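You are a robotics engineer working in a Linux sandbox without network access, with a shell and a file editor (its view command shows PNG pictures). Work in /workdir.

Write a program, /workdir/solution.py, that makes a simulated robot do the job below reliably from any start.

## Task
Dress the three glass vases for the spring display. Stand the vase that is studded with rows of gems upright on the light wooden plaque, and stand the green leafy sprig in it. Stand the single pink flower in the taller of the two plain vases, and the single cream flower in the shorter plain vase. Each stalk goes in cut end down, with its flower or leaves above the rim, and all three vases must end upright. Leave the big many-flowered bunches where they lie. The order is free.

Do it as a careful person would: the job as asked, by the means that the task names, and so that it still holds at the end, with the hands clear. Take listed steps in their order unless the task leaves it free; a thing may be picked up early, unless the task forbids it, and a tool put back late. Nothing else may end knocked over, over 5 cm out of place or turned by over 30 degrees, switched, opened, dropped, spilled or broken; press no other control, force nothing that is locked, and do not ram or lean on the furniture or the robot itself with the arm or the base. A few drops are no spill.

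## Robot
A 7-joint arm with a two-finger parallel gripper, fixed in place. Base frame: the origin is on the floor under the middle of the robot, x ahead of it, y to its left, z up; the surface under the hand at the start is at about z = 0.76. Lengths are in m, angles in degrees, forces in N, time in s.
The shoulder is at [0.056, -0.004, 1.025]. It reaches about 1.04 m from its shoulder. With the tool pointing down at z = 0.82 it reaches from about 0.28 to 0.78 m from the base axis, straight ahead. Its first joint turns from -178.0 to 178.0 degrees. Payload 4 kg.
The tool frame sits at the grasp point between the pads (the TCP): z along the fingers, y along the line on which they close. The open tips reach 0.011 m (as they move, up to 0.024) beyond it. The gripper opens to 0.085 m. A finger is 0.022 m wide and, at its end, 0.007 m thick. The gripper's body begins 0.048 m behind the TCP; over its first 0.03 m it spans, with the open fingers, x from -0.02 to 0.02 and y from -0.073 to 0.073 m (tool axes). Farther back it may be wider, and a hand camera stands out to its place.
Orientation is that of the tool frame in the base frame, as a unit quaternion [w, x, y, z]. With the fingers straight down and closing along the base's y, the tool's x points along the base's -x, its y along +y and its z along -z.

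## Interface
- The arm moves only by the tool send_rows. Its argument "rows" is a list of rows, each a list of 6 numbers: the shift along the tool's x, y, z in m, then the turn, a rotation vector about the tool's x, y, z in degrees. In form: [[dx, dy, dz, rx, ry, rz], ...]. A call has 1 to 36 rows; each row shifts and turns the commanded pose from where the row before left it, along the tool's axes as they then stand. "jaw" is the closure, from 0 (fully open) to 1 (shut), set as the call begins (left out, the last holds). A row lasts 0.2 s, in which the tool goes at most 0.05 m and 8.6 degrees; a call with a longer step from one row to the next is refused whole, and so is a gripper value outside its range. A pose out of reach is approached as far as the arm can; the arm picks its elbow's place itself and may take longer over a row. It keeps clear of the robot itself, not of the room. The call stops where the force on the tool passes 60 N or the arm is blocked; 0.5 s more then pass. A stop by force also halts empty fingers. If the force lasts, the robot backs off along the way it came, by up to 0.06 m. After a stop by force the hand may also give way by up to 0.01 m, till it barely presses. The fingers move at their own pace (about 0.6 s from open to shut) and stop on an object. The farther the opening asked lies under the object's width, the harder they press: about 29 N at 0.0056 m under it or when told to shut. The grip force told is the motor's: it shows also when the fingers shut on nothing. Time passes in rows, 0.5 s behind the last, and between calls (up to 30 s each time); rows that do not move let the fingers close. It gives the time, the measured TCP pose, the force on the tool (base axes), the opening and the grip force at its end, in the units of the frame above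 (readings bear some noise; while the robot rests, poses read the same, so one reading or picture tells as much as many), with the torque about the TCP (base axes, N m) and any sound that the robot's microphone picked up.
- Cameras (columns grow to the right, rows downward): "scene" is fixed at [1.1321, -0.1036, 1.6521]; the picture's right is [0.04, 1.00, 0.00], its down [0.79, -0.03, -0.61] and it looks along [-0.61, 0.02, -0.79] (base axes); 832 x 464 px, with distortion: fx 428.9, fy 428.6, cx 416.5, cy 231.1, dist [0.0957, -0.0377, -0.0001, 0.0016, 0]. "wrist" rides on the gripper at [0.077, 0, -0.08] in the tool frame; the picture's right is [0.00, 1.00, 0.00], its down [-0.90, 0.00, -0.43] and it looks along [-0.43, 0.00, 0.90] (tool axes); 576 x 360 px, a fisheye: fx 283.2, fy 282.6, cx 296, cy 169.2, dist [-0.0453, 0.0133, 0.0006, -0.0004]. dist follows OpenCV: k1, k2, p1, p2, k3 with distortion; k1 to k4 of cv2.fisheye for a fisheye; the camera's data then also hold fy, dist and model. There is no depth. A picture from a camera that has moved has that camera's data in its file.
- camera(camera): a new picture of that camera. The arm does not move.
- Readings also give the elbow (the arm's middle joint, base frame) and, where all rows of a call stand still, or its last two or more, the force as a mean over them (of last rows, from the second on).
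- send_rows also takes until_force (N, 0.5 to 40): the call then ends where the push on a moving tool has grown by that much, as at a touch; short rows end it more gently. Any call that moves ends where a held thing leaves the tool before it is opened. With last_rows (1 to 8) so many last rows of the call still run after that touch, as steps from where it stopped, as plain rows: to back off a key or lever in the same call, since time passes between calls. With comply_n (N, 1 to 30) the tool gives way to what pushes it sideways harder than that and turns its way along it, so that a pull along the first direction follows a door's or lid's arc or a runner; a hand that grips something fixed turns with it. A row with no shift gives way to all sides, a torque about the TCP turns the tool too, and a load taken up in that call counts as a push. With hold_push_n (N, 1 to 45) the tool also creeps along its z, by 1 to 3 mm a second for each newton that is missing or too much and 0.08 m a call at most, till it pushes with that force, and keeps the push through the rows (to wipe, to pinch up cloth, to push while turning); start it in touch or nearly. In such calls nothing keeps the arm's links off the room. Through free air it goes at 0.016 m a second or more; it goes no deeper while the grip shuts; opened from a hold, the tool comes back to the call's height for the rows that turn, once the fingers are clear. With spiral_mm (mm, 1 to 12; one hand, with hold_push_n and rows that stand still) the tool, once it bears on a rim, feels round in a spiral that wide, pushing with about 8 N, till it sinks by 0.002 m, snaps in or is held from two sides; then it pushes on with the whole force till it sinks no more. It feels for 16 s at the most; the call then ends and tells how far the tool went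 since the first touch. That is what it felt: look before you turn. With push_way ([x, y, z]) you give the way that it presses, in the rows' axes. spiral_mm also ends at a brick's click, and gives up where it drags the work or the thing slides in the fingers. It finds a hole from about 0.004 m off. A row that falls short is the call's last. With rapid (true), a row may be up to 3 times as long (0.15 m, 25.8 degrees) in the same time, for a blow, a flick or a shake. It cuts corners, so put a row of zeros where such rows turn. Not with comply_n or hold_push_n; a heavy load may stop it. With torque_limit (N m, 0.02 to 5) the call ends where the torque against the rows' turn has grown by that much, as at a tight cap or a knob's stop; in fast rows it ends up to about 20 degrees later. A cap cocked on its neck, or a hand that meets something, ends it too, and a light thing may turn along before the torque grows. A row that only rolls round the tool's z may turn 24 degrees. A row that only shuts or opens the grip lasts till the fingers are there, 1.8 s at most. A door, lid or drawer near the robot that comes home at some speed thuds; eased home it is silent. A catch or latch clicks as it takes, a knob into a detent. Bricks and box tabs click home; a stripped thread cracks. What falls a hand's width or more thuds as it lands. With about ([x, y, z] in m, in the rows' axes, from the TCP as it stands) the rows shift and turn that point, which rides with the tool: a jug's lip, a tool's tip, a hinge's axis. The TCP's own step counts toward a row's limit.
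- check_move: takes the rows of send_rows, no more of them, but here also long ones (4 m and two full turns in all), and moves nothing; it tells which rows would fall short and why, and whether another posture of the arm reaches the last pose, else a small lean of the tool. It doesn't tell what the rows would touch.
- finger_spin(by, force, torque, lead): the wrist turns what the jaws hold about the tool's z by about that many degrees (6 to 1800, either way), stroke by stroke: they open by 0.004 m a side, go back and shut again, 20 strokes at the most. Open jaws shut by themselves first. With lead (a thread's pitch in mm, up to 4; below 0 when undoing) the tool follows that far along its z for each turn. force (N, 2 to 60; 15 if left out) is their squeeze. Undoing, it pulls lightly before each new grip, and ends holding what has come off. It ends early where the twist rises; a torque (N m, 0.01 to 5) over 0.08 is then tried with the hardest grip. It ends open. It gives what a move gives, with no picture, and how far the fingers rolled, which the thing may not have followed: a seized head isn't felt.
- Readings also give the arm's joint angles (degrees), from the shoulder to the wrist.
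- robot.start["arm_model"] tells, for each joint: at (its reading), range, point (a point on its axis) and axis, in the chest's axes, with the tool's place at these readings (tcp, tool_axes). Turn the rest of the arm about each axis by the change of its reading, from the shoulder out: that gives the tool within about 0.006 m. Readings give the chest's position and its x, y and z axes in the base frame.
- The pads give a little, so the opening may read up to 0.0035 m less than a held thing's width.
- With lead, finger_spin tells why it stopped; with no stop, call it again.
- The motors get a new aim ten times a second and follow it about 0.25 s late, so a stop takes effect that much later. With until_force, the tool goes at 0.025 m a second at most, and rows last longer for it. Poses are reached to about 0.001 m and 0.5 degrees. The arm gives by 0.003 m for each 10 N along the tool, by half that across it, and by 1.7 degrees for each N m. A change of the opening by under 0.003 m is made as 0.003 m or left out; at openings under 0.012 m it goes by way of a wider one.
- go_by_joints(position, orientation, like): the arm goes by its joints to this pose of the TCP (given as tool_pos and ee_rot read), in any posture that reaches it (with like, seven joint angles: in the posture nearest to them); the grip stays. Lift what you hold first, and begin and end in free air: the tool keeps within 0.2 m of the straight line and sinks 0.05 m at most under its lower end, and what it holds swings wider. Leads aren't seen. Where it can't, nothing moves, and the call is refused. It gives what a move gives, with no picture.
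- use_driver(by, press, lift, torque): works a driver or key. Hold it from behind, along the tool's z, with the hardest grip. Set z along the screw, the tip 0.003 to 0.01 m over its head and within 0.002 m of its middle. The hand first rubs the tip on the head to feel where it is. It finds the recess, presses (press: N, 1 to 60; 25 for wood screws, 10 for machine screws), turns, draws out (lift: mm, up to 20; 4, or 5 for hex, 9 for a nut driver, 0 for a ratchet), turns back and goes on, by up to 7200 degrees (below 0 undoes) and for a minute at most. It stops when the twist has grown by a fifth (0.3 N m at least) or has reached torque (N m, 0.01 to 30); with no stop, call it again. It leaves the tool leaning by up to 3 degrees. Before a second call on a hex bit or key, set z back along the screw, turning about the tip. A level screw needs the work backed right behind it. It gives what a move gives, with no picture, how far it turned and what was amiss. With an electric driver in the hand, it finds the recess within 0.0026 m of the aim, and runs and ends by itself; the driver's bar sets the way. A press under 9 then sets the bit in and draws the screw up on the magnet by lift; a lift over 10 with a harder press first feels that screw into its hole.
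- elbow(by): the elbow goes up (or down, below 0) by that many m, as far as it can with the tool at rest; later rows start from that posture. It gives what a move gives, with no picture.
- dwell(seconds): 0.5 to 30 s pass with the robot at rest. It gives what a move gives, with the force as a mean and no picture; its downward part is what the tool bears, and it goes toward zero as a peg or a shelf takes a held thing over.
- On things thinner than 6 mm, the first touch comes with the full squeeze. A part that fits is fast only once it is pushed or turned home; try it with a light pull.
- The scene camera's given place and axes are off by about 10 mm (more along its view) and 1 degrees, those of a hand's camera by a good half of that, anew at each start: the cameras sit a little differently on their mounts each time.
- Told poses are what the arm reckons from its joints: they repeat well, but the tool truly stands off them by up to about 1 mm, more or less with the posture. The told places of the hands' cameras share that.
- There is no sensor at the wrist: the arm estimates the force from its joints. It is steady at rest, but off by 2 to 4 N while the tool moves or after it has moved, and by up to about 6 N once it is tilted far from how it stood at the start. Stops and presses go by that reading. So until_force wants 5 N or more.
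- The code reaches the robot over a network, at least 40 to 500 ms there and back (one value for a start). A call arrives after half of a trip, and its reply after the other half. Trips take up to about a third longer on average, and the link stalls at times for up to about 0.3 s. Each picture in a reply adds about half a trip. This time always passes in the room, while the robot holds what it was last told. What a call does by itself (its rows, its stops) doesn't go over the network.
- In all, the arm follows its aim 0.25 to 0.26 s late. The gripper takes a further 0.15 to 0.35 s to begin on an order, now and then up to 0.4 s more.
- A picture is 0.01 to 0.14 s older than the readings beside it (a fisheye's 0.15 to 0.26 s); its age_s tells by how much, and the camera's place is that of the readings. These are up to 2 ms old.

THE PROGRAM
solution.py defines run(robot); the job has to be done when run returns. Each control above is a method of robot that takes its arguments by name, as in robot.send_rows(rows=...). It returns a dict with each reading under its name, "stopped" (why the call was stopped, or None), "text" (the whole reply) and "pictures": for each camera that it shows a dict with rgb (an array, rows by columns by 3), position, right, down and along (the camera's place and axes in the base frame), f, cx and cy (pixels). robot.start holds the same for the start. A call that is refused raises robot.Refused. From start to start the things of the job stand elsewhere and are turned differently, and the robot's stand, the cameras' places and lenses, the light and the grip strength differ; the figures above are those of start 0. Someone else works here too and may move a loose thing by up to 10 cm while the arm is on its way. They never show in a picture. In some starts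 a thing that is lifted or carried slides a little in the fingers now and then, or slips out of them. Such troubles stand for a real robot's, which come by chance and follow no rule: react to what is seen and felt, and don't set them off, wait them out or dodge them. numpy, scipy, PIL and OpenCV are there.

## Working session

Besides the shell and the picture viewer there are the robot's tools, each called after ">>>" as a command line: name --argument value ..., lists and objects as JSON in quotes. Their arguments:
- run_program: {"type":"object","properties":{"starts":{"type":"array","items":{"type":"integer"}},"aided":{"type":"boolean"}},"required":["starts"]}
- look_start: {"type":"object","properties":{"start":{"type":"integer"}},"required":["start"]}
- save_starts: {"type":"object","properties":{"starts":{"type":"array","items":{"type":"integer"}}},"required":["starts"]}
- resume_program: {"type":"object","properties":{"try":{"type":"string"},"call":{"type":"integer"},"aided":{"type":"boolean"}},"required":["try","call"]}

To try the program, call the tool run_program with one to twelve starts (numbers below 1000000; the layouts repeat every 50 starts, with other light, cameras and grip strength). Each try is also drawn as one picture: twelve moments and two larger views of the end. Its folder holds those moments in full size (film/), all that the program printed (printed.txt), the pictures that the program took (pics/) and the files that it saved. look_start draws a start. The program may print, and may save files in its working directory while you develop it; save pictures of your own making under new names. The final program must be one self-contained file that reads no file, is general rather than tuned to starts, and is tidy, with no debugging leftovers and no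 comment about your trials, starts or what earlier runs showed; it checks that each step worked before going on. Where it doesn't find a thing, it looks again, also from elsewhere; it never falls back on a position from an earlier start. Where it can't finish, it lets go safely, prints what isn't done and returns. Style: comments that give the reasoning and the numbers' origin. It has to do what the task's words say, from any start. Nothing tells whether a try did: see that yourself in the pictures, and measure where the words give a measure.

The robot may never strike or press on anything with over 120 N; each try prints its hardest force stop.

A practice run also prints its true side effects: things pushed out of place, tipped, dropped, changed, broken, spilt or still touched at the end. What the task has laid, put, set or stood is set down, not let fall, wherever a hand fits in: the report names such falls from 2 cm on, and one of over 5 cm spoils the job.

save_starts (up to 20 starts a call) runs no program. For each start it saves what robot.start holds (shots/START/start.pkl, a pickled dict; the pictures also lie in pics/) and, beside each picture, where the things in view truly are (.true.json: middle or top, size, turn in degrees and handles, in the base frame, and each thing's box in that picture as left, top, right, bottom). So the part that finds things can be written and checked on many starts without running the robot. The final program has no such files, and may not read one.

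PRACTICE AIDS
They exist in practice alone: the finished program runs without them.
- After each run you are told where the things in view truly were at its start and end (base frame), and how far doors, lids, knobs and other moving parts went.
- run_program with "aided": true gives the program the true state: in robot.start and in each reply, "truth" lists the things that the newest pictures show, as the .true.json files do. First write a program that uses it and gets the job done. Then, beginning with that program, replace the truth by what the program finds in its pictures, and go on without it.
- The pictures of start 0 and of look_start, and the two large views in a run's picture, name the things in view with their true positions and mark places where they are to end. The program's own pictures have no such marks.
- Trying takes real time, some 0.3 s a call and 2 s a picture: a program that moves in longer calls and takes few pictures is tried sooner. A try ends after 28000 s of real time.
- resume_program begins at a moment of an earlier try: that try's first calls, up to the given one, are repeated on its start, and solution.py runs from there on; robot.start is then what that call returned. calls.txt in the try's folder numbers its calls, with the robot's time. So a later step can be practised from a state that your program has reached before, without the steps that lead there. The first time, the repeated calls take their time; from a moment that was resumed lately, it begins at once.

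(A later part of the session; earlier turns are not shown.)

```bash
cd /workdir && sed -n 830,1160p solution.py
```

```text
            if not len(live):
                return []
            q[live], good[live] = self.kin.inverse(p[live], R[live], q[live])
            first, before = (q.copy(), q) if first is None else (first, before)
            good &= np.abs(q - before).max(1) < 60      # a greater change is a flip of the wrist
            for posture in (q, (q + before) / 2):
                room = np.minimum(room, clearance(self.kin, posture, load, posts, floor))
            margin = np.minimum(margin, self.kin.margin(q))
        elbow_up = self.kin.forward(first)[2][:, 3, 2] > TABLE + 0.35       # over the standing flowers
        good &= (room > least) & (margin > 5) & (elbow_up | (np.abs(first - self.q).max(1) < 1))
        # Best are a short way there, joints far from their ends, room to spare, and an upright elbow.
        cost = (np.array([c for c, _ in options])[owner] + np.linalg.norm(first - self.q, axis=1) / 200
                + np.maximum(25 - margin, 0) / 15 + np.maximum(0.06 - room, 0) * 40 + np.abs(first[:, 2]) / 150)
        order = [k for k in np.argsort(cost) if good[k]]
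        return [(options[owner[k]][1], first[k]) for k in order]

    def from_here(self, choices):
        """The poses of the first of choose()'s results that begins in the present posture, or None."""
        return next((poses for poses, q in choices if np.allclose(q, self.q, atol=10)), None)

    def route(self, goal, posts):
        """Postures from here to the goal whose joins keep clear, through a random one if need be.
        They keep 0.05 m of room, or as much as the two ends have."""
        def room(a, b):
            steps = a[:, None] + np.linspace(0, 1, 16)[:, None] * (b - a)[:, None]
            return clearance(self.kin, steps.reshape(-1, 7), self.load, posts, CLUTTER).reshape(-1, 16).min(1)

        ends = np.array([self.q, goal])
        wanted = min(0.05, clearance(self.kin, ends, self.load, posts, CLUTTER).min() - 0.004)
        if room(ends[:1], ends[1:])[0] > wanted:
            return [goal]
        for spread in (12, 25, 40, 60):
            via = self.q + self.random.uniform(0.2, 0.8, (150, 1)) * (goal - self.q)
            via = np.clip(via + self.random.normal(0, spread, (150, 7)), self.kin.low + 8, self.kin.high - 8)
            fine = np.minimum(*(room(np.tile(end, (150, 1)), via) for end in ends)) > wanted
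            if fine.any():
                length = np.linalg.norm(via[:, None] - ends, axis=2).sum(1)
                return [via[np.where(fine, length, np.inf).argmin()], goal]
        return None

    def hop(self, q):
        """Go by the joints to a posture near by."""
        p, R = (part[0] for part in self.kin.forward(q)[:2])
        x, y, z, w = map(float, Rotation.from_matrix(R).as_quat())
        stopped = self.read(self.robot.go_by_joints(position=p.tolist(), orientation=[w, x, y, z], like=q.tolist()))
        if stopped:
            raise Setback(f"the arm was stopped on its way ({stopped})")

    def try_travel(self, choices, posts):
        """Go to the first of choose()'s results that can be reached; returns its poses, or None.
        Hops of 40 degrees at most (more for the two rolls) keep the arm on the path that was checked."""
        for poses, goal in choices[:8]:
            try:
                for target in self.route(goal, posts) or []:
                    hops = int(np.abs((target - self.q) * [1, 1, 1, 1, 0.7, 1, 0.5]).max() / 40) + 1
                    for q in np.linspace(self.q, target, hops + 1)[1:]:
                        self.hop(q)
            except self.robot.Refused:
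                continue
            if np.linalg.norm(self.p - poses[0][0]) < 0.01:
                return poses
        return None

    def travel(self, choices, posts):
        """try_travel() that has to arrive."""
        poses = self.try_travel(choices, posts)
        if poses is None:
            raise Setback("there is no clear way there")
        return poses

    def eye_options(self, target, offset, wide):
        """Hand poses that put the wrist camera at target + offset, looking at the target, which sits
        12 degrees above the picture's middle, clear of the fingers. Any roll will do, but a wide
        target fits best with the picture's long side level."""
        along = unit(-offset)
        right = unit(np.cross(along, UP + [0.01, 0, 0]))
        options = []
        for roll in range(0, 360, 30):
            axes = turn(along, roll) @ np.column_stack([right, np.cross(along, right), along])
            R = axes @ turn([1, 0, 0], -12) @ self.eye_axes.T
            options.append((wide * abs(np.sin(np.radians(roll))), [(target + offset - R @ self.eye_place, R)]))
        return options


# ---------------------------------------------------------------- the job

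HOME_OF = {"pink flower": "tall vase", "cream flower": "short vase", "sprig": "gem vase"}


def off_table(p, R):
    """The hand's place, drawn back till the shut fingers' tips (0.024 beyond the TCP) clear the table by 1 mm."""
    lowest = min((p + R @ [x, y, 0.024])[2] for x in (-0.011, 0.011) for y in (-0.015, 0.015))
    return p - R[:, 2] * max(TABLE + 0.001 - lowest, 0) / -R[2, 2]


def way_down(p, R):
    """Poses by which the hand comes to one at the table: hovering, near, and there.
    Pointing down, it reaches 0.78 at the table but only 0.72 where it hovers."""
    hover = p + 0.13 * UP - max(np.hypot(*p[:2]) - 0.72, 0) * 0.5 * heading(bearing(p))
    return [(hover, R), (p - 0.045 * R[:, 2], R), (p, R)]


def stop_short(vase, p, R):
    """How far above this pose the hand has to stay for its underside to clear the rim by 6 mm."""
    back = p + HAND_BACK @ R.T - vase.rim
    return (0.006 - back[np.hypot(back[:, 0], back[:, 1]) < RIM_RADIUS + 0.0075, 2]).max(initial=0.0)


class Job:
    """What is known of the things, and the steps that are done with them."""

    def __init__(self, robot):
        self.arm = Arm(robot)
        self.scene = View(robot.start["pictures"]["scene"], self.arm.mounts["scene"])
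        # The scene camera is aimed at the work, so its axis tells on which side that lies;
        # 0.55 is the middle of the arm's reach.
        self.centre = 0.55 * heading(bearing(self.scene.hit(np.array([[0.0, 0.0, 1.0]]), TABLE)[0]))
        self.vases, self.stems = {}, {}
        self.beds = {}              # the stems as they lay at first
        self.plaque = None          # middle of its top
        self.gem_side = 0.0         # bearing of the gem vase's studded side
        self.pink_level = 0.0       # halfway between the two flowers' colours
        self.surveys = 0
        self.blocked = []           # places where the fingers met something beside a stalk
        self.held = None            # points of the stalk in the hand, tool axes
        self.dead_ends = []         # hand poses from which that stalk could not be put in its vase
        self.way_out = []           # poses that draw it out of the vase again

    # -- looking

    def posts(self, but=None):
        """The vases, and the heads that lean out of them, as upright cylinders to keep clear of."""
        posts = []
        for name, vase in self.vases.items():
            if name != but:
                posts.append((*vase.rim[:2], 0.045, vase.rim[2] + 0.004))
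            if vase.filled:         # a head is 0.12 across; a whole stem stands 0.335 high
                posts.append((*(vase.rim + HEAD_OUT * heading(vase.leaning))[:2], 0.06, vase.floor + 0.335))
        return posts

    def rise(self, z=TABLE + 0.32):
        """Straight up into free air. The wrist (0.31 behind the TCP) reaches 0.71 from the
        shoulder, so far out the hand has to come in as it rises."""
        arm = self.arm
        if arm.p[2] < z - 0.01:
            wrist = arm.p - 0.31 * arm.R[:, 2] - arm.kin.points[1]
            far = np.hypot(*wrist[:2]) - np.sqrt(max(0.71**2 - (wrist[2] + z - arm.p[2])**2, 0.01))
            arm.line(at_height(arm.p, z) - max(far, 0) * heading(bearing(wrist)))

    def look_round(self, target, bearings, out, up, wide=False):
        """Wrist pictures of the target from about these bearings, `out` away and `up` above it.
        Where the arm can't get there, the view from the opposite side does nearly as well."""
        arm, views = self.arm, []
        floor = CLUTTER + 0.03 if self.vases else TABLE + 0.27      # over the vases while they are not known
        for side in bearings:
            for swings in ((0, -15, 15), (180, 165, 195), (-35, 35, 145, 215)):
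                options = [option for swing in swings for far in (1, 1.3)
                           for option in arm.eye_options(target, far * (out * heading(side + swing) + up * UP), wide)]
                if arm.try_travel(arm.choose(options, self.posts(), floor, 0.03), self.posts()):
                    views.append(arm.view("wrist"))
                    break
        return views

    def look_at_vase(self, rim, sides):
        """Pictures of a vase from these bearings, counted from the robot's side of it. Looking
        down at 50 degrees, they show both the wall and the rim."""
        return self.look_round(at_height(rim, TABLE + 0.1), [bearing(-rim) + side for side in sides], 0.24, 0.29)

    def survey(self):
        """Pictures of the whole work from a near and a far arc, other ones each time. The hand is turned
        differently at each stop, which lets calibrate() tell the camera's shift from its tilt."""
        arm, shift = self.arm, (0, -12, 12)[self.surveys % 3]
        self.surveys += 1
        self.rise(TABLE + 0.42)
        views = [arm.view("scene")]
        for swing, radius, height, lean, twist in (
                (-50, 0.50, 0.42, 30, -20), (-25, 0.47, 0.45, 25, 30), (0, 0.50, 0.42, 35, -30),
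                (25, 0.47, 0.45, 25, 30), (50, 0.50, 0.42, 30, -20),
                (40, 0.72, 0.46, 35, 15), (20, 0.76, 0.46, 40, -20), (0, 0.78, 0.48, 35, 20),
                (-20, 0.76, 0.46, 40, -20), (-42, 0.72, 0.44, 30, 15)):
            way = min(bearing(self.centre) + swing + shift, 85)       # farther left is the mast
            pose = (at_height(radius * heading(way), TABLE + height), hand_axes(way + twist, lean))
            if arm.try_travel(arm.choose([(0.0, [pose])], self.posts(), CLUTTER), self.posts()):
                views.append(arm.view("wrist"))
        if len(views) < 4:
            raise Setback("the arm could not get to look at the table")
        return views + [arm.view("scene")]

    def stems_in(self, views, centre, half):
        """The stems there that the arm can reach."""
        return [stem for stem in find_stems(views, centre, half) if np.hypot(*stem.stalk[-1, :2]) < 0.97]

    def find_things(self):
        """Calibrate the cameras, and find the plaque, the three stems and the three vases."""
        views = self.survey()
        if min(calibrate(views, self.centre)) < 30:     # the table's pattern yields some hundreds
            raise Setback("the cameras' pictures do not agree")
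        self.plaque, fit = find_plaque(views, self.centre, 0.45)
        stems = self.stems_in(views, self.centre, 0.65)
        sprigs = [stem for stem in stems if stem.leafy]
        flowers = sorted([stem for stem in stems if not stem.leafy][:2], key=lambda stem: stem.pink)
        if fit < 0.35 or not sprigs or len(flowers) < 2 or flowers[1].pink - flowers[0].pink < 0.08:
            raise Setback("the plaque or a stem was not found")
        # The colour cast changes, so the pinker of the two is the pink one.
        self.stems = {"sprig": sprigs[0], "cream flower": flowers[0], "pink flower": flowers[1]}
        self.beds = dict(self.stems)
        self.pink_level = (flowers[0].pink + flowers[1].pink) / 2
        self.name_vases(views)

    def name_vases(self, views):
        """Find the three vases (0.18 to 0.23 high), look at each from the side, and tell them apart."""
        found = []
        for guess in find_vases(views, self.centre, 0.55, TABLE + np.arange(0.17, 0.245, 0.008), 6):
            close = self.look_at_vase(guess.rim, (-60, 0, 60)) if np.hypot(*guess.rim[:2]) < 1.1 else []
            if len(close) > 1:
                vase = fit_rim(close, guess.rim, 0.008)
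                if vase.score > 0.31:
                    found.append((vase, gem_rows(close, vase)))
            if len(found) == 3:
                break
        else:
            raise Setback("not all three vases were found")
        if max(gems for _, (gems, _) in found) < 0.1:       # gems that face away show only dimly through the glass
            found = [(vase, max(rows, gem_rows(self.look_at_vase(vase.rim, (130, 180, 230)), vase)))
                     for vase, rows in found]
        (gem, (gems, self.gem_side)), *plain = sorted(found, key=lambda entry: entry[1], reverse=True)
        short, tall = sorted((vase for vase, _ in plain), key=lambda vase: vase.rim[2])
        if gems < max(0.05, 2 * plain[0][1][0]) or tall.rim[2] - short.rim[2] < 0.015:      # they differ by 0.035
            raise Setback("the vases could not be told apart")
        self.vases = {"gem vase": gem, "short vase": short, "tall vase": tall}

    def spot_vase(self, name, views):
        """The vase where these pictures show it within 0.13 m of its last place (it may be moved by
        0.1), or None. At the last place a fainter rim will do, since a flower may hide part of it."""
        vase = self.vases[name]
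        others = [other.rim for other in self.vases.values() if other is not vase]
        seen = []
        for base in (TABLE, TABLE + PLAQUE[2]) if name == "gem vase" else (TABLE,):
            for found in find_vases(views, vase.rim, 0.13, [vase.rim[2] - vase.base + base], 3):
                # Half the plaque's width and half the foot's come to 0.088: well within that, it is on top.
                fits = name != "gem vase" or (base > TABLE) == (gap(found.rim, self.plaque) < 0.078)
                clear = found.score > (0.24 if gap(found.rim, vase.rim) < 0.012 else 0.38)
                if fits and clear and all(gap(found.rim, other) > 0.05 for other in others):
                    seen.append(Vase(found.rim, found.score, base, vase.leaning))
        return max(seen, key=lambda found: found.score, default=None)

    def check_vase(self, name):
        """Look at a vase from two sides: take its place anew, and see whether a stem stands in it.
        If it doesn't show, or is not filled as expected, three other sides decide."""
        old = self.vases[name]
        for sides, decides in (((-55, 55), False), ((-90, 0, 90), True)):
            close, scene = self.look_at_vase(old.rim, sides), self.arm.view("scene")
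            if name == "gem vase":
                self.spot_plaque(close + [scene])
            vase = self.spot_vase(name, close + [scene]) if len(close) > 1 else None
            if vase:
                score, leaning = stalk_in(close, vase)
                vase.leaning, vase.picture = leaning if score > 0.36 else None, scene
                vase.alarms = old.alarms if gap(vase.rim, old.rim) < 0.006 else 0
                if decides or vase.filled == old.filled:
                    self.vases[name] = vase
                    return vase
        raise Setback(f"the {name} is not to be seen upright")

    def spot_plaque(self, views):
        """Take the plaque's place anew, if these pictures show enough of it."""
        plaque, fit = find_plaque(views, self.plaque, 0.15)
        if fit > 0.35:
            self.plaque = plaque

    def kind_of(self, stem):
        return "sprig" if stem.leafy else "pink flower" if stem.pink > self.pink_level else "cream flower"

    def refind_stem(self, kind):
        """Look at a stem from both sides and take its place anew; if it is gone, search the table."""
        for searched in (False, False, True):
            middle, way = self.stems[kind].at(0.17)
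            views = self.look_round(middle, [bearing(way) + side for side in (100, 260)], 0.11, 0.32, wide=True)
            found = [s for s in self.stems_in(views + [self.arm.view("scene")], middle, 0.2) if self.kind_of(s) == kind]
            if found:
                self.stems[kind] = stem = min(found, key=lambda s: gap(s.at(0.17)[0], middle) > 0.02)
                if gap(stem.at(0.17)[0], middle) < 0.04:        # else it lay too far aside to be measured well
                    return stem
            elif not searched:
                found = [s for s in self.stems_in(self.survey(), self.centre, 0.65) if self.kind_of(s) == kind]
                if not found:
                    break
                self.stems[kind] = found[0]
        raise Setback(f"the {kind} was not found")

    # -- the gem vase

    def on_plaque(self):
        """The foot (0.076 across) is wholly on the plaque (0.1 wide) within 0.012 of its middle."""
        vase = self.vases["gem vase"]
        return vase.base > TABLE and gap(vase.rim, self.plaque) < 0.012

    def move_gem_vase(self):
        """Pinch the wall at the rim (the open fingers would only just go round the vase), on the side
        without gems; carry it low, and set it down."""
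        arm, name = self.arm, "gem vase"
        vase = self.check_vase(name)
        if self.on_plaque():
            return
        carried = vase.rim[2] - vase.base + TABLE + PLAQUE[2] + 0.026       # room to slide in the fingers
        onto, options = at_height(self.plaque, carried), []
        for side in self.gem_side + np.arange(90, 271, 15):
            wall = RIM_RADIUS * heading(side) - 0.008 * UP      # most of each pad is on the glass
            path = [p + wall for p in (vase.rim + 0.12 * UP, vase.rim, onto, onto + 0.1 * UP)]
            options += [(0.0, [(p, hand_axes(facing)) for p in path]) for facing in (side + 90, side - 90)]
        arm.jaw(0.036)      # 0.015 of play on each side of the wall
        poses = arm.travel(arm.choose(options, self.posts(name), TABLE + 0.1), self.posts())
        R, wall = poses[1][1], poses[1][0] - vase.rim
        for height, speed in ((0.045, 0.15), (0.0, 0.03)):
            seen = self.spot_vase(name, arm.views())
            if not seen or gap(seen.rim, vase.rim) > 0.009:
                raise Setback("the gem vase is no longer where it was")
            arm.glide(vase.rim + wall + height * UP, R, speed, until_force=10)
        arm.jaw(0.012)      # in two steps, so that the pads draw it to their middle gently
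        if arm.jaw(0.0) or not 0.002 < arm.width < 0.012:       # the wall reads 0.005
            raise Setback("the fingers did not get the vase's wall")
        arm.holding = name
        try:
            arm.glide(at_height(arm.p, carried + wall[2]), R, 0.04)
            for _ in range(3):      # the plaque may be moved meanwhile
                arm.glide(at_height(self.plaque + wall, arm.p[2]), R, 0.08)
                self.spot_plaque(arm.views())
                if gap(self.plaque + wall, arm.p) < 0.006:
                    break
            self.set_vase_down()
        finally:
```

```bash
cd /workdir && sed -n 1160,1462p solution.py
```

```text
        finally:
            vase.rim = at_height(arm.p - wall, vase.rim[2])
        self.check_vase(name)
        if not self.on_plaque():
            raise Setback("the gem vase does not stand on the middle of the plaque")

    def set_vase_down(self):
        """Down till its weight (4.5 N) is borne and it presses a little; the table is 0.04 below at most."""
        arm = self.arm
        arm.line(arm.p - 0.05 * UP, speed=0.007, until_force=7)
        arm.release(0.03)
        arm.glide(arm.p + 0.12 * UP, speed=0.1)

    # -- picking a stem up

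    def hold(self, held):
        """Record the stalk's place in the hand, and wrap it and its head or leaves in balls."""
        head = held[-1] + (0.06 if self.arm.holding == "sprig" else 0.03) * unit(held[-1] - held[-10])
        self.held = held
        self.arm.load = np.array([(*point, 0.008) for point in held[::15]] + [(*head, 0.06)])

    def grips(self, stem, places, sides, leans):
        """Clear ways to grip a lying stem at these lengths from its cut end, with the hand's camera
        toward the head (side 0) or away from it (180). The first place and straight down are best."""
        options = []
        for place, side, lean, roll in itertools.product(places, sides, leans, range(-30, 31, 10)):
            grip, way = stem.at(place)
            if all(gap(grip, p) > 0.025 for p in self.blocked):
                R = turn(way, roll) @ hand_axes(bearing(way) + side, lean)
                cost = abs(lean) / 15 + abs(roll) / 10 + (places[0] - place) * 10
                options.append((cost, way_down(off_table(grip - 0.005 * R[:, 2], R), R)))
        return self.arm.choose(options, self.posts(), TABLE - 0.02)     # the balls are wider than the fingers

    def pick_stem(self, kind):
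        """Grip a stem just under its crown, which lets it go all the way into a vase. Where it has
        fallen so that this can't be done, any grip will do to fetch it: show_stem() lays it down again."""
        arm = self.arm
        arm.jaw(0.085)
        stem = self.refind_stem(kind)
        # Leaning back, the hand would be low over a tall vase's rim; the sprig's vase is low enough.
        top, leans = (stem.length - 0.02, range(-25, 26, 5)) if stem.leafy else (stem.length - 0.038, range(0, 26, 5))
        hover, near, there = arm.try_travel(self.grips(stem, [top], [0], leans), self.posts()) or arm.travel(
            self.grips(stem, np.arange(top, 0.04, -0.03), [0, 180], range(-30, 31, 15)), self.posts())
        still_there = stalk_shows(arm.view("wrist"), stem)
        if still_there:
            arm.glide(*near, jaw=0.55)      # 0.038 wide: room for error, yet clear of the leaves
        if not (still_there and stalk_shows(arm.view("wrist"), stem)):
            raise Setback(f"the {kind} is no longer where it was")
        if arm.line(*there, 0.03, until_force=12) or arm.jaw(0.0):
            self.blocked.append(there[0])
            raise Setback(f"the fingers met something beside the {kind}")
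        grip, way = stem.at(STALK_STEP * np.abs((stem.stalk - arm.p) @ arm.R[:, 0]).argmin())
        if not 0.002 < arm.width < 0.011:       # stalks read 0.003 to 0.006
            raise Setback("the fingers did not get the stalk")
        # The pads centre the stalk and turn it into their plane.
        x, y, _ = way @ arm.R
        held = (stem.stalk - grip) @ arm.R @ turn(UP, np.degrees(np.arctan(y / x)))
        arm.holding, self.dead_ends, self.blocked = kind, [], []
        self.hold(held + (grip - arm.p) @ arm.R * [1, 0, 1])
        arm.glide(*near, 0.06)
        arm.glide(*hover, 0.1)
        self.carry_inward()

    def carry_inward(self):
        """Take the stem in from the table's edge, toward the plain vases, and no higher than it takes
        to clear the clutter: a stem that falls from high up bounces far."""
        arm = self.arm
        inward = bearing((self.vases["tall vase"].rim + self.vases["short vase"].rim) / 2 - arm.p)
        options = []
        for far, swing in itertools.product((0.2, 0.13, 0.06), (0, -20, 20)):
            end = at_height(arm.p + far * heading(inward + swing), CLUTTER + 0.1)
            options.append(((0.2 - far) * 20 + abs(swing) / 40, [(p, arm.R) for p in np.linspace(arm.p, end, 4)]))
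        poses = arm.from_here(arm.choose(options, self.posts(), TABLE, 0.04))
        if poses:
            arm.glide(*poses[-1])
        self.rise(CLUTTER + 0.1)

    def lay_stem_down(self):
        """Lay the held stem where it lay at first, a place that is free and within reach."""
        arm, kind, held = self.arm, self.arm.holding, self.held
        bed, chord = self.beds[kind].stalk, unit(held[-1] - held[0])
        way, at = unit(bed[-1] - bed[0]), min(np.abs(held[:, 0]).argmin(), len(bed) - 1)
        across = unit(np.cross(way, UP))
        flat = Rotation.align_vectors([way, across], [chord, [0, np.sign(chord[0]), 0]])[0].as_matrix()
        options = []
        for swing, tilt, roll in itertools.product((0, -20, 20, -45, 45), range(-16, 17, 8), range(-30, 31, 15)):
            R = turn(UP, swing) @ turn(across, tilt) @ turn(way, roll) @ flat
            p = bed[at] - R @ held[at]
            p = off_table(p + max(TABLE + 0.004 - (p + held @ R.T)[:, 2].min(), 0) * UP, R)
            options.append((abs(swing) / 15 + abs(tilt) / 4 + abs(roll) / 10, way_down(p, R)))
        self.rise()
        slim = arm.load * [1, 1, 1, 0.3]        # it is meant to touch the table
        _, near, there = arm.travel(arm.choose(options, self.posts(), TABLE - 0.02, load=slim), self.posts())
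        arm.glide(*near, 0.1)
        arm.line(*there, 0.02, until_force=7)
        arm.release(0.04)
        self.stems[kind] = self.beds[kind]
        arm.glide(*near)

    # -- standing it in its vase

    def ways_in(self, name):
        """Options for standing the held stem in a vase. Their poses: shown to the scene camera,
        cut end over the mouth, dipped into it, righted, at home, and the hand drawn back.
        A push of 1.5 N at the rim tips a vase, less than the arm can feel, so the stalk has to go
        down the middle of the mouth without touching."""
        vase, held = self.vases[name], self.held
        tip, chord = held[0], unit(held[np.abs(held[:, 0]).argmin()] - held[0])
        if tip[0] > 0:          # the hand's camera would be underneath
            return []
        own = np.column_stack([chord, unit(np.cross(UP, chord)), np.cross(chord, unit(np.cross(UP, chord)))])
        options = []
        for facing, (foot, rest) in itertools.product(range(0, 360, 15), ((0.008, 0.014), (0.017, 0.025))):
            # It is set leaning away from the hand, so that it settles on the rim out of the fingers:
            # `foot` before the vase's axis at the floor, `rest` beyond it at the rim.
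            ahead = heading(facing)
            stands = unit((vase.rim[2] - vase.floor) * UP + (foot + rest) * ahead)
            side = unit(np.cross(ahead, stands))
            R = np.column_stack([stands, side, np.cross(stands, side)]) @ own.T
            home = at_height(vase.rim, vase.floor) - foot * ahead - R @ tip
            short = stop_short(vase, home, R)
            if short > 0.012:       # it would be dropped rather than set down
                continue
            home = home + short * UP
            # Its head must not come to hang over another vase, or against another head.
            room = min(gap(vase.rim + HEAD_OUT * ahead, post) for post in self.posts(name))
            for roll, nearer in itertools.product((0, -20, 20, -38, 38), (0.0, 0.15)):
                # Rolled aside, the stalk shows to a camera overhead; else nearer the middle of its picture.
                tilted = turn(ahead, roll) @ R
                over = vase.rim + 0.04 * UP - tilted @ tip
                shown = over + nearer * (unit(self.centre - at_height(vase.rim, 0)) + 0.2 * UP)
                sideways = abs(unit(shown + tilted @ tip - self.scene.place) @ tilted[:, 1])
                if sideways < 0.35:     # a swivel between the pads would hardly show
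                    continue
                cost = (max(0.17 - room, 0) * 60 + short * 150 + foot * 20 + abs(roll) / 80 + nearer * 20
                        + max(0.6 - sideways, 0) * 5)
                for p, axes in self.dead_ends:
                    cost += max(4 - 30 * np.linalg.norm(shown - p) - 3 * np.linalg.norm(tilted - axes), 0)
                options.append((cost, [(shown, tilted), (over, tilted), (over - 0.055 * UP, tilted),
                                       (vase.rim - 0.03 * UP - R @ tip, R), (home, R),
                                       (home - 0.09 * ahead + 0.02 * UP, R)]))
        return options

    def show_stem(self, name):
        """Bring the held stem to where the scene camera sees its stalk; returns the poses from there on."""
        arm, head = self.arm, self.arm.load[-1:]        # the stalk itself is meant to come near the vase

        def shows(choice):
            (p, R), balls = choice[0][0], body_balls(arm.kin, choice[1], head)
            return in_sight(self.scene, p + self.held[:80:4] @ R.T, balls[0][0], balls[1]).mean() > 0.75

        choices = arm.choose(self.ways_in(name), self.posts(name), CLUTTER, load=head)
        choices = list(itertools.islice(filter(shows, choices), 8))
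        if not choices:
            self.lay_stem_down()
            raise Setback(f"there is no way into the {name} with this grip")
        return arm.travel(choices, self.posts())

    def swivel(self, view, poses):
        """Measure the held stalk anew. Returns how far its cut end has moved (None if it can't be
        made out), and the hand poses that now put the stalk where the given ones were meant to."""
        old = self.held
        new, score = refit_held(view, self.arm.p, self.arm.R, old)
        if score < 0.3:         # a stalk scores about 0.7
            return None, poses
        self.hold(new)
        undo = Rotation.align_vectors(*([[0, 1, 0], unit(held[-1] - held[0])] for held in (old, new)))[0].as_matrix()
        return float(np.linalg.norm(new[0] - old[0])), [(p + R @ (old[0] - undo @ new[0]), R @ undo) for p, R in poses]

    def vase_moved(self, name, view):
        """Whether the rim has faded from its place in the scene camera's picture. One that has stayed
        keeps three quarters of its score or more; the table's pattern gives about half at most."""
        vase = self.vases[name]
        rim = fit_rim([vase.picture, view], vase.rim, 0).rim
        (was, saw), (now, sees) = (np.ravel(rim_support(picture, rim[None])) for picture in (vase.picture, view))
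        faded = min(saw, sees) > 0.6 and now / sees < 0.65 * was / saw
        vase.alarms += int(faded)
        return faded and vase.alarms <= 2       # after that it is taken for a trick of the light

    def aim_stem(self, name):
        """Show the held stem till its stalk and the vase are both where they are thought to be;
        returns the pose that it was shown in, and those from over the mouth on."""
        arm = self.arm
        for _ in range(6):
            poses = self.show_stem(name)
            shown, view = poses[0], arm.view("scene")
            moved, poses = self.swivel(view, poses[1:])
            if self.vase_moved(name, view):
                self.lay_stem_down()        # only an empty hand gets near enough to find it again
                raise Setback(f"the {name} is no longer where it was")
            if moved is None:
                self.dead_ends.append(shown)
            elif moved < 0.007:             # small enough that the poses' checks still hold
                return shown, poses
        self.lay_stem_down()
        raise Setback(f"the stem could not be aimed at the {name}")

    def stand_stem(self, kind):
        """Lower the stem into its vase till the cut end touches the floor, and let it lean on the rim."""
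        arm, name = self.arm, HOME_OF[kind]
        if arm.holding != kind:
            if self.check_vase(name).filled:
                return
            self.pick_stem(kind)
        shown, (over, dipped, *onward) = self.aim_stem(name)
        vase = self.vases[name]
        arm.glide(*over, 0.08)
        self.way_out = [over]
        arm.glide(*dipped, 0.025, until_force=7)
        view = arm.view("scene")        # a last look, while the cut end is only 0.015 deep
        moved, (righted, (home, R), (away, _)) = self.swivel(view, onward)
        if self.vase_moved(name, view):
            raise Setback(f"the {name} is no longer where it was")
        if (moved or 0) > 0.028:        # it may have missed the mouth
            raise Setback(f"the {kind} slid in the fingers at the vase's mouth")
        short, path = stop_short(vase, home, R), [(arm.p, arm.R), righted, (home, R), (away, R)]
        choices = arm.choose([(0.0, path)], self.posts(name), CLUTTER - 0.02, 0.0, arm.load[-1:])
        if short > 0.008 or not arm.from_here(choices):
            self.dead_ends.append(shown)
            raise Setback(f"the hand can't follow the {kind} down from this side")
        self.way_out = [righted, dipped, over]
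        arm.glide(*righted, 0.06)
        arm.glide(home + 0.02 * UP, R, 0.025, until_force=8)
        arm.line(home + (short - 0.003) * UP, R, 0.007, until_force=6)      # to the touch, or to within 3 mm
        arm.release(0.05)
        vase.leaning = bearing(home - away)
        arm.glide(away, R, 0.06)
        self.way_out = []
        arm.line(away - 0.05 * heading(vase.leaning) + 0.16 * UP, R)
        if not self.check_vase(name).filled:
            raise Setback(f"the {kind} does not stand in the {name}")

    # -- the whole

    def get_clear(self):
        """After a setback, take the hand up into free air without upsetting anything."""
        arm = self.arm
        if arm.holding == "gem vase":
            self.set_vase_down()
        elif arm.holding:
            while self.way_out:         # a sideways push of the stalk would tip the vase
                arm.line(*self.way_out[0], 0.05)
                del self.way_out[0]
        else:
            arm.jaw(max(arm.width, 0.03))
            if self.way_out:            # out from under the head
                self.way_out = []
                arm.line(arm.p - 0.08 * arm.R[:, 2] * [1, 1, 0] + 0.01 * UP, speed=0.06)
        self.rise()

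    def let_go(self):
        """Put down whatever is held, and get the hand clear."""
        self.get_clear()
        if self.arm.holding:
            self.lay_stem_down()
            self.get_clear()

    def attempt(self, step, *arguments, tries=8):
        """Run a step till it works, getting clear before each new try; returns whether it did."""
        for n in range(tries):
            try:
                if n:
                    self.get_clear()
                step(*arguments)
                return True
            except (Setback, self.arm.robot.Refused) as why:
                print(f"Setback: {why}.")
        return False

    def loose_stems(self):
        """The stems that do not stand in their vases. The farthest vase comes first, so that
        the arm need not reach over a standing flower."""
        return sorted((kind for kind, name in HOME_OF.items() if not self.vases[name].filled),
                      key=lambda kind: -np.hypot(*self.vases[HOME_OF[kind]].rim[:2]))

    def do_round(self):
        """Do all that is not done yet, and look at the whole, since later steps may have undone
        earlier ones. Returns what is still amiss."""
        if not self.on_plaque() and not self.attempt(self.move_gem_vase):
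            self.attempt(self.let_go, tries=3)
        for kind in self.loose_stems():
            if not self.attempt(self.stand_stem, kind):
                self.attempt(self.let_go, tries=3)
        amiss = [f"the {name} is not to be seen upright" for name in HOME_OF.values()
                 if not self.attempt(self.check_vase, name, tries=2)]
        if not self.on_plaque():
            amiss.append("the gem vase is not on the plaque")
        return amiss + [f"the {kind} does not stand in the {HOME_OF[kind]}" for kind in self.loose_stems()]

    def run(self):
        """The whole job, with a second round if the first leaves something amiss."""
        if self.attempt(self.find_things, tries=3):
            amiss = self.do_round()
            if amiss:
                amiss = self.do_round()
        else:
            amiss = ["the things were not all found, so nothing was touched"]
        self.attempt(self.let_go, tries=2)
        print(f"Not done: {'; '.join(amiss)}." if amiss else "Done: all three vases are dressed.")


def run(robot):
    Job(robot).run()
```

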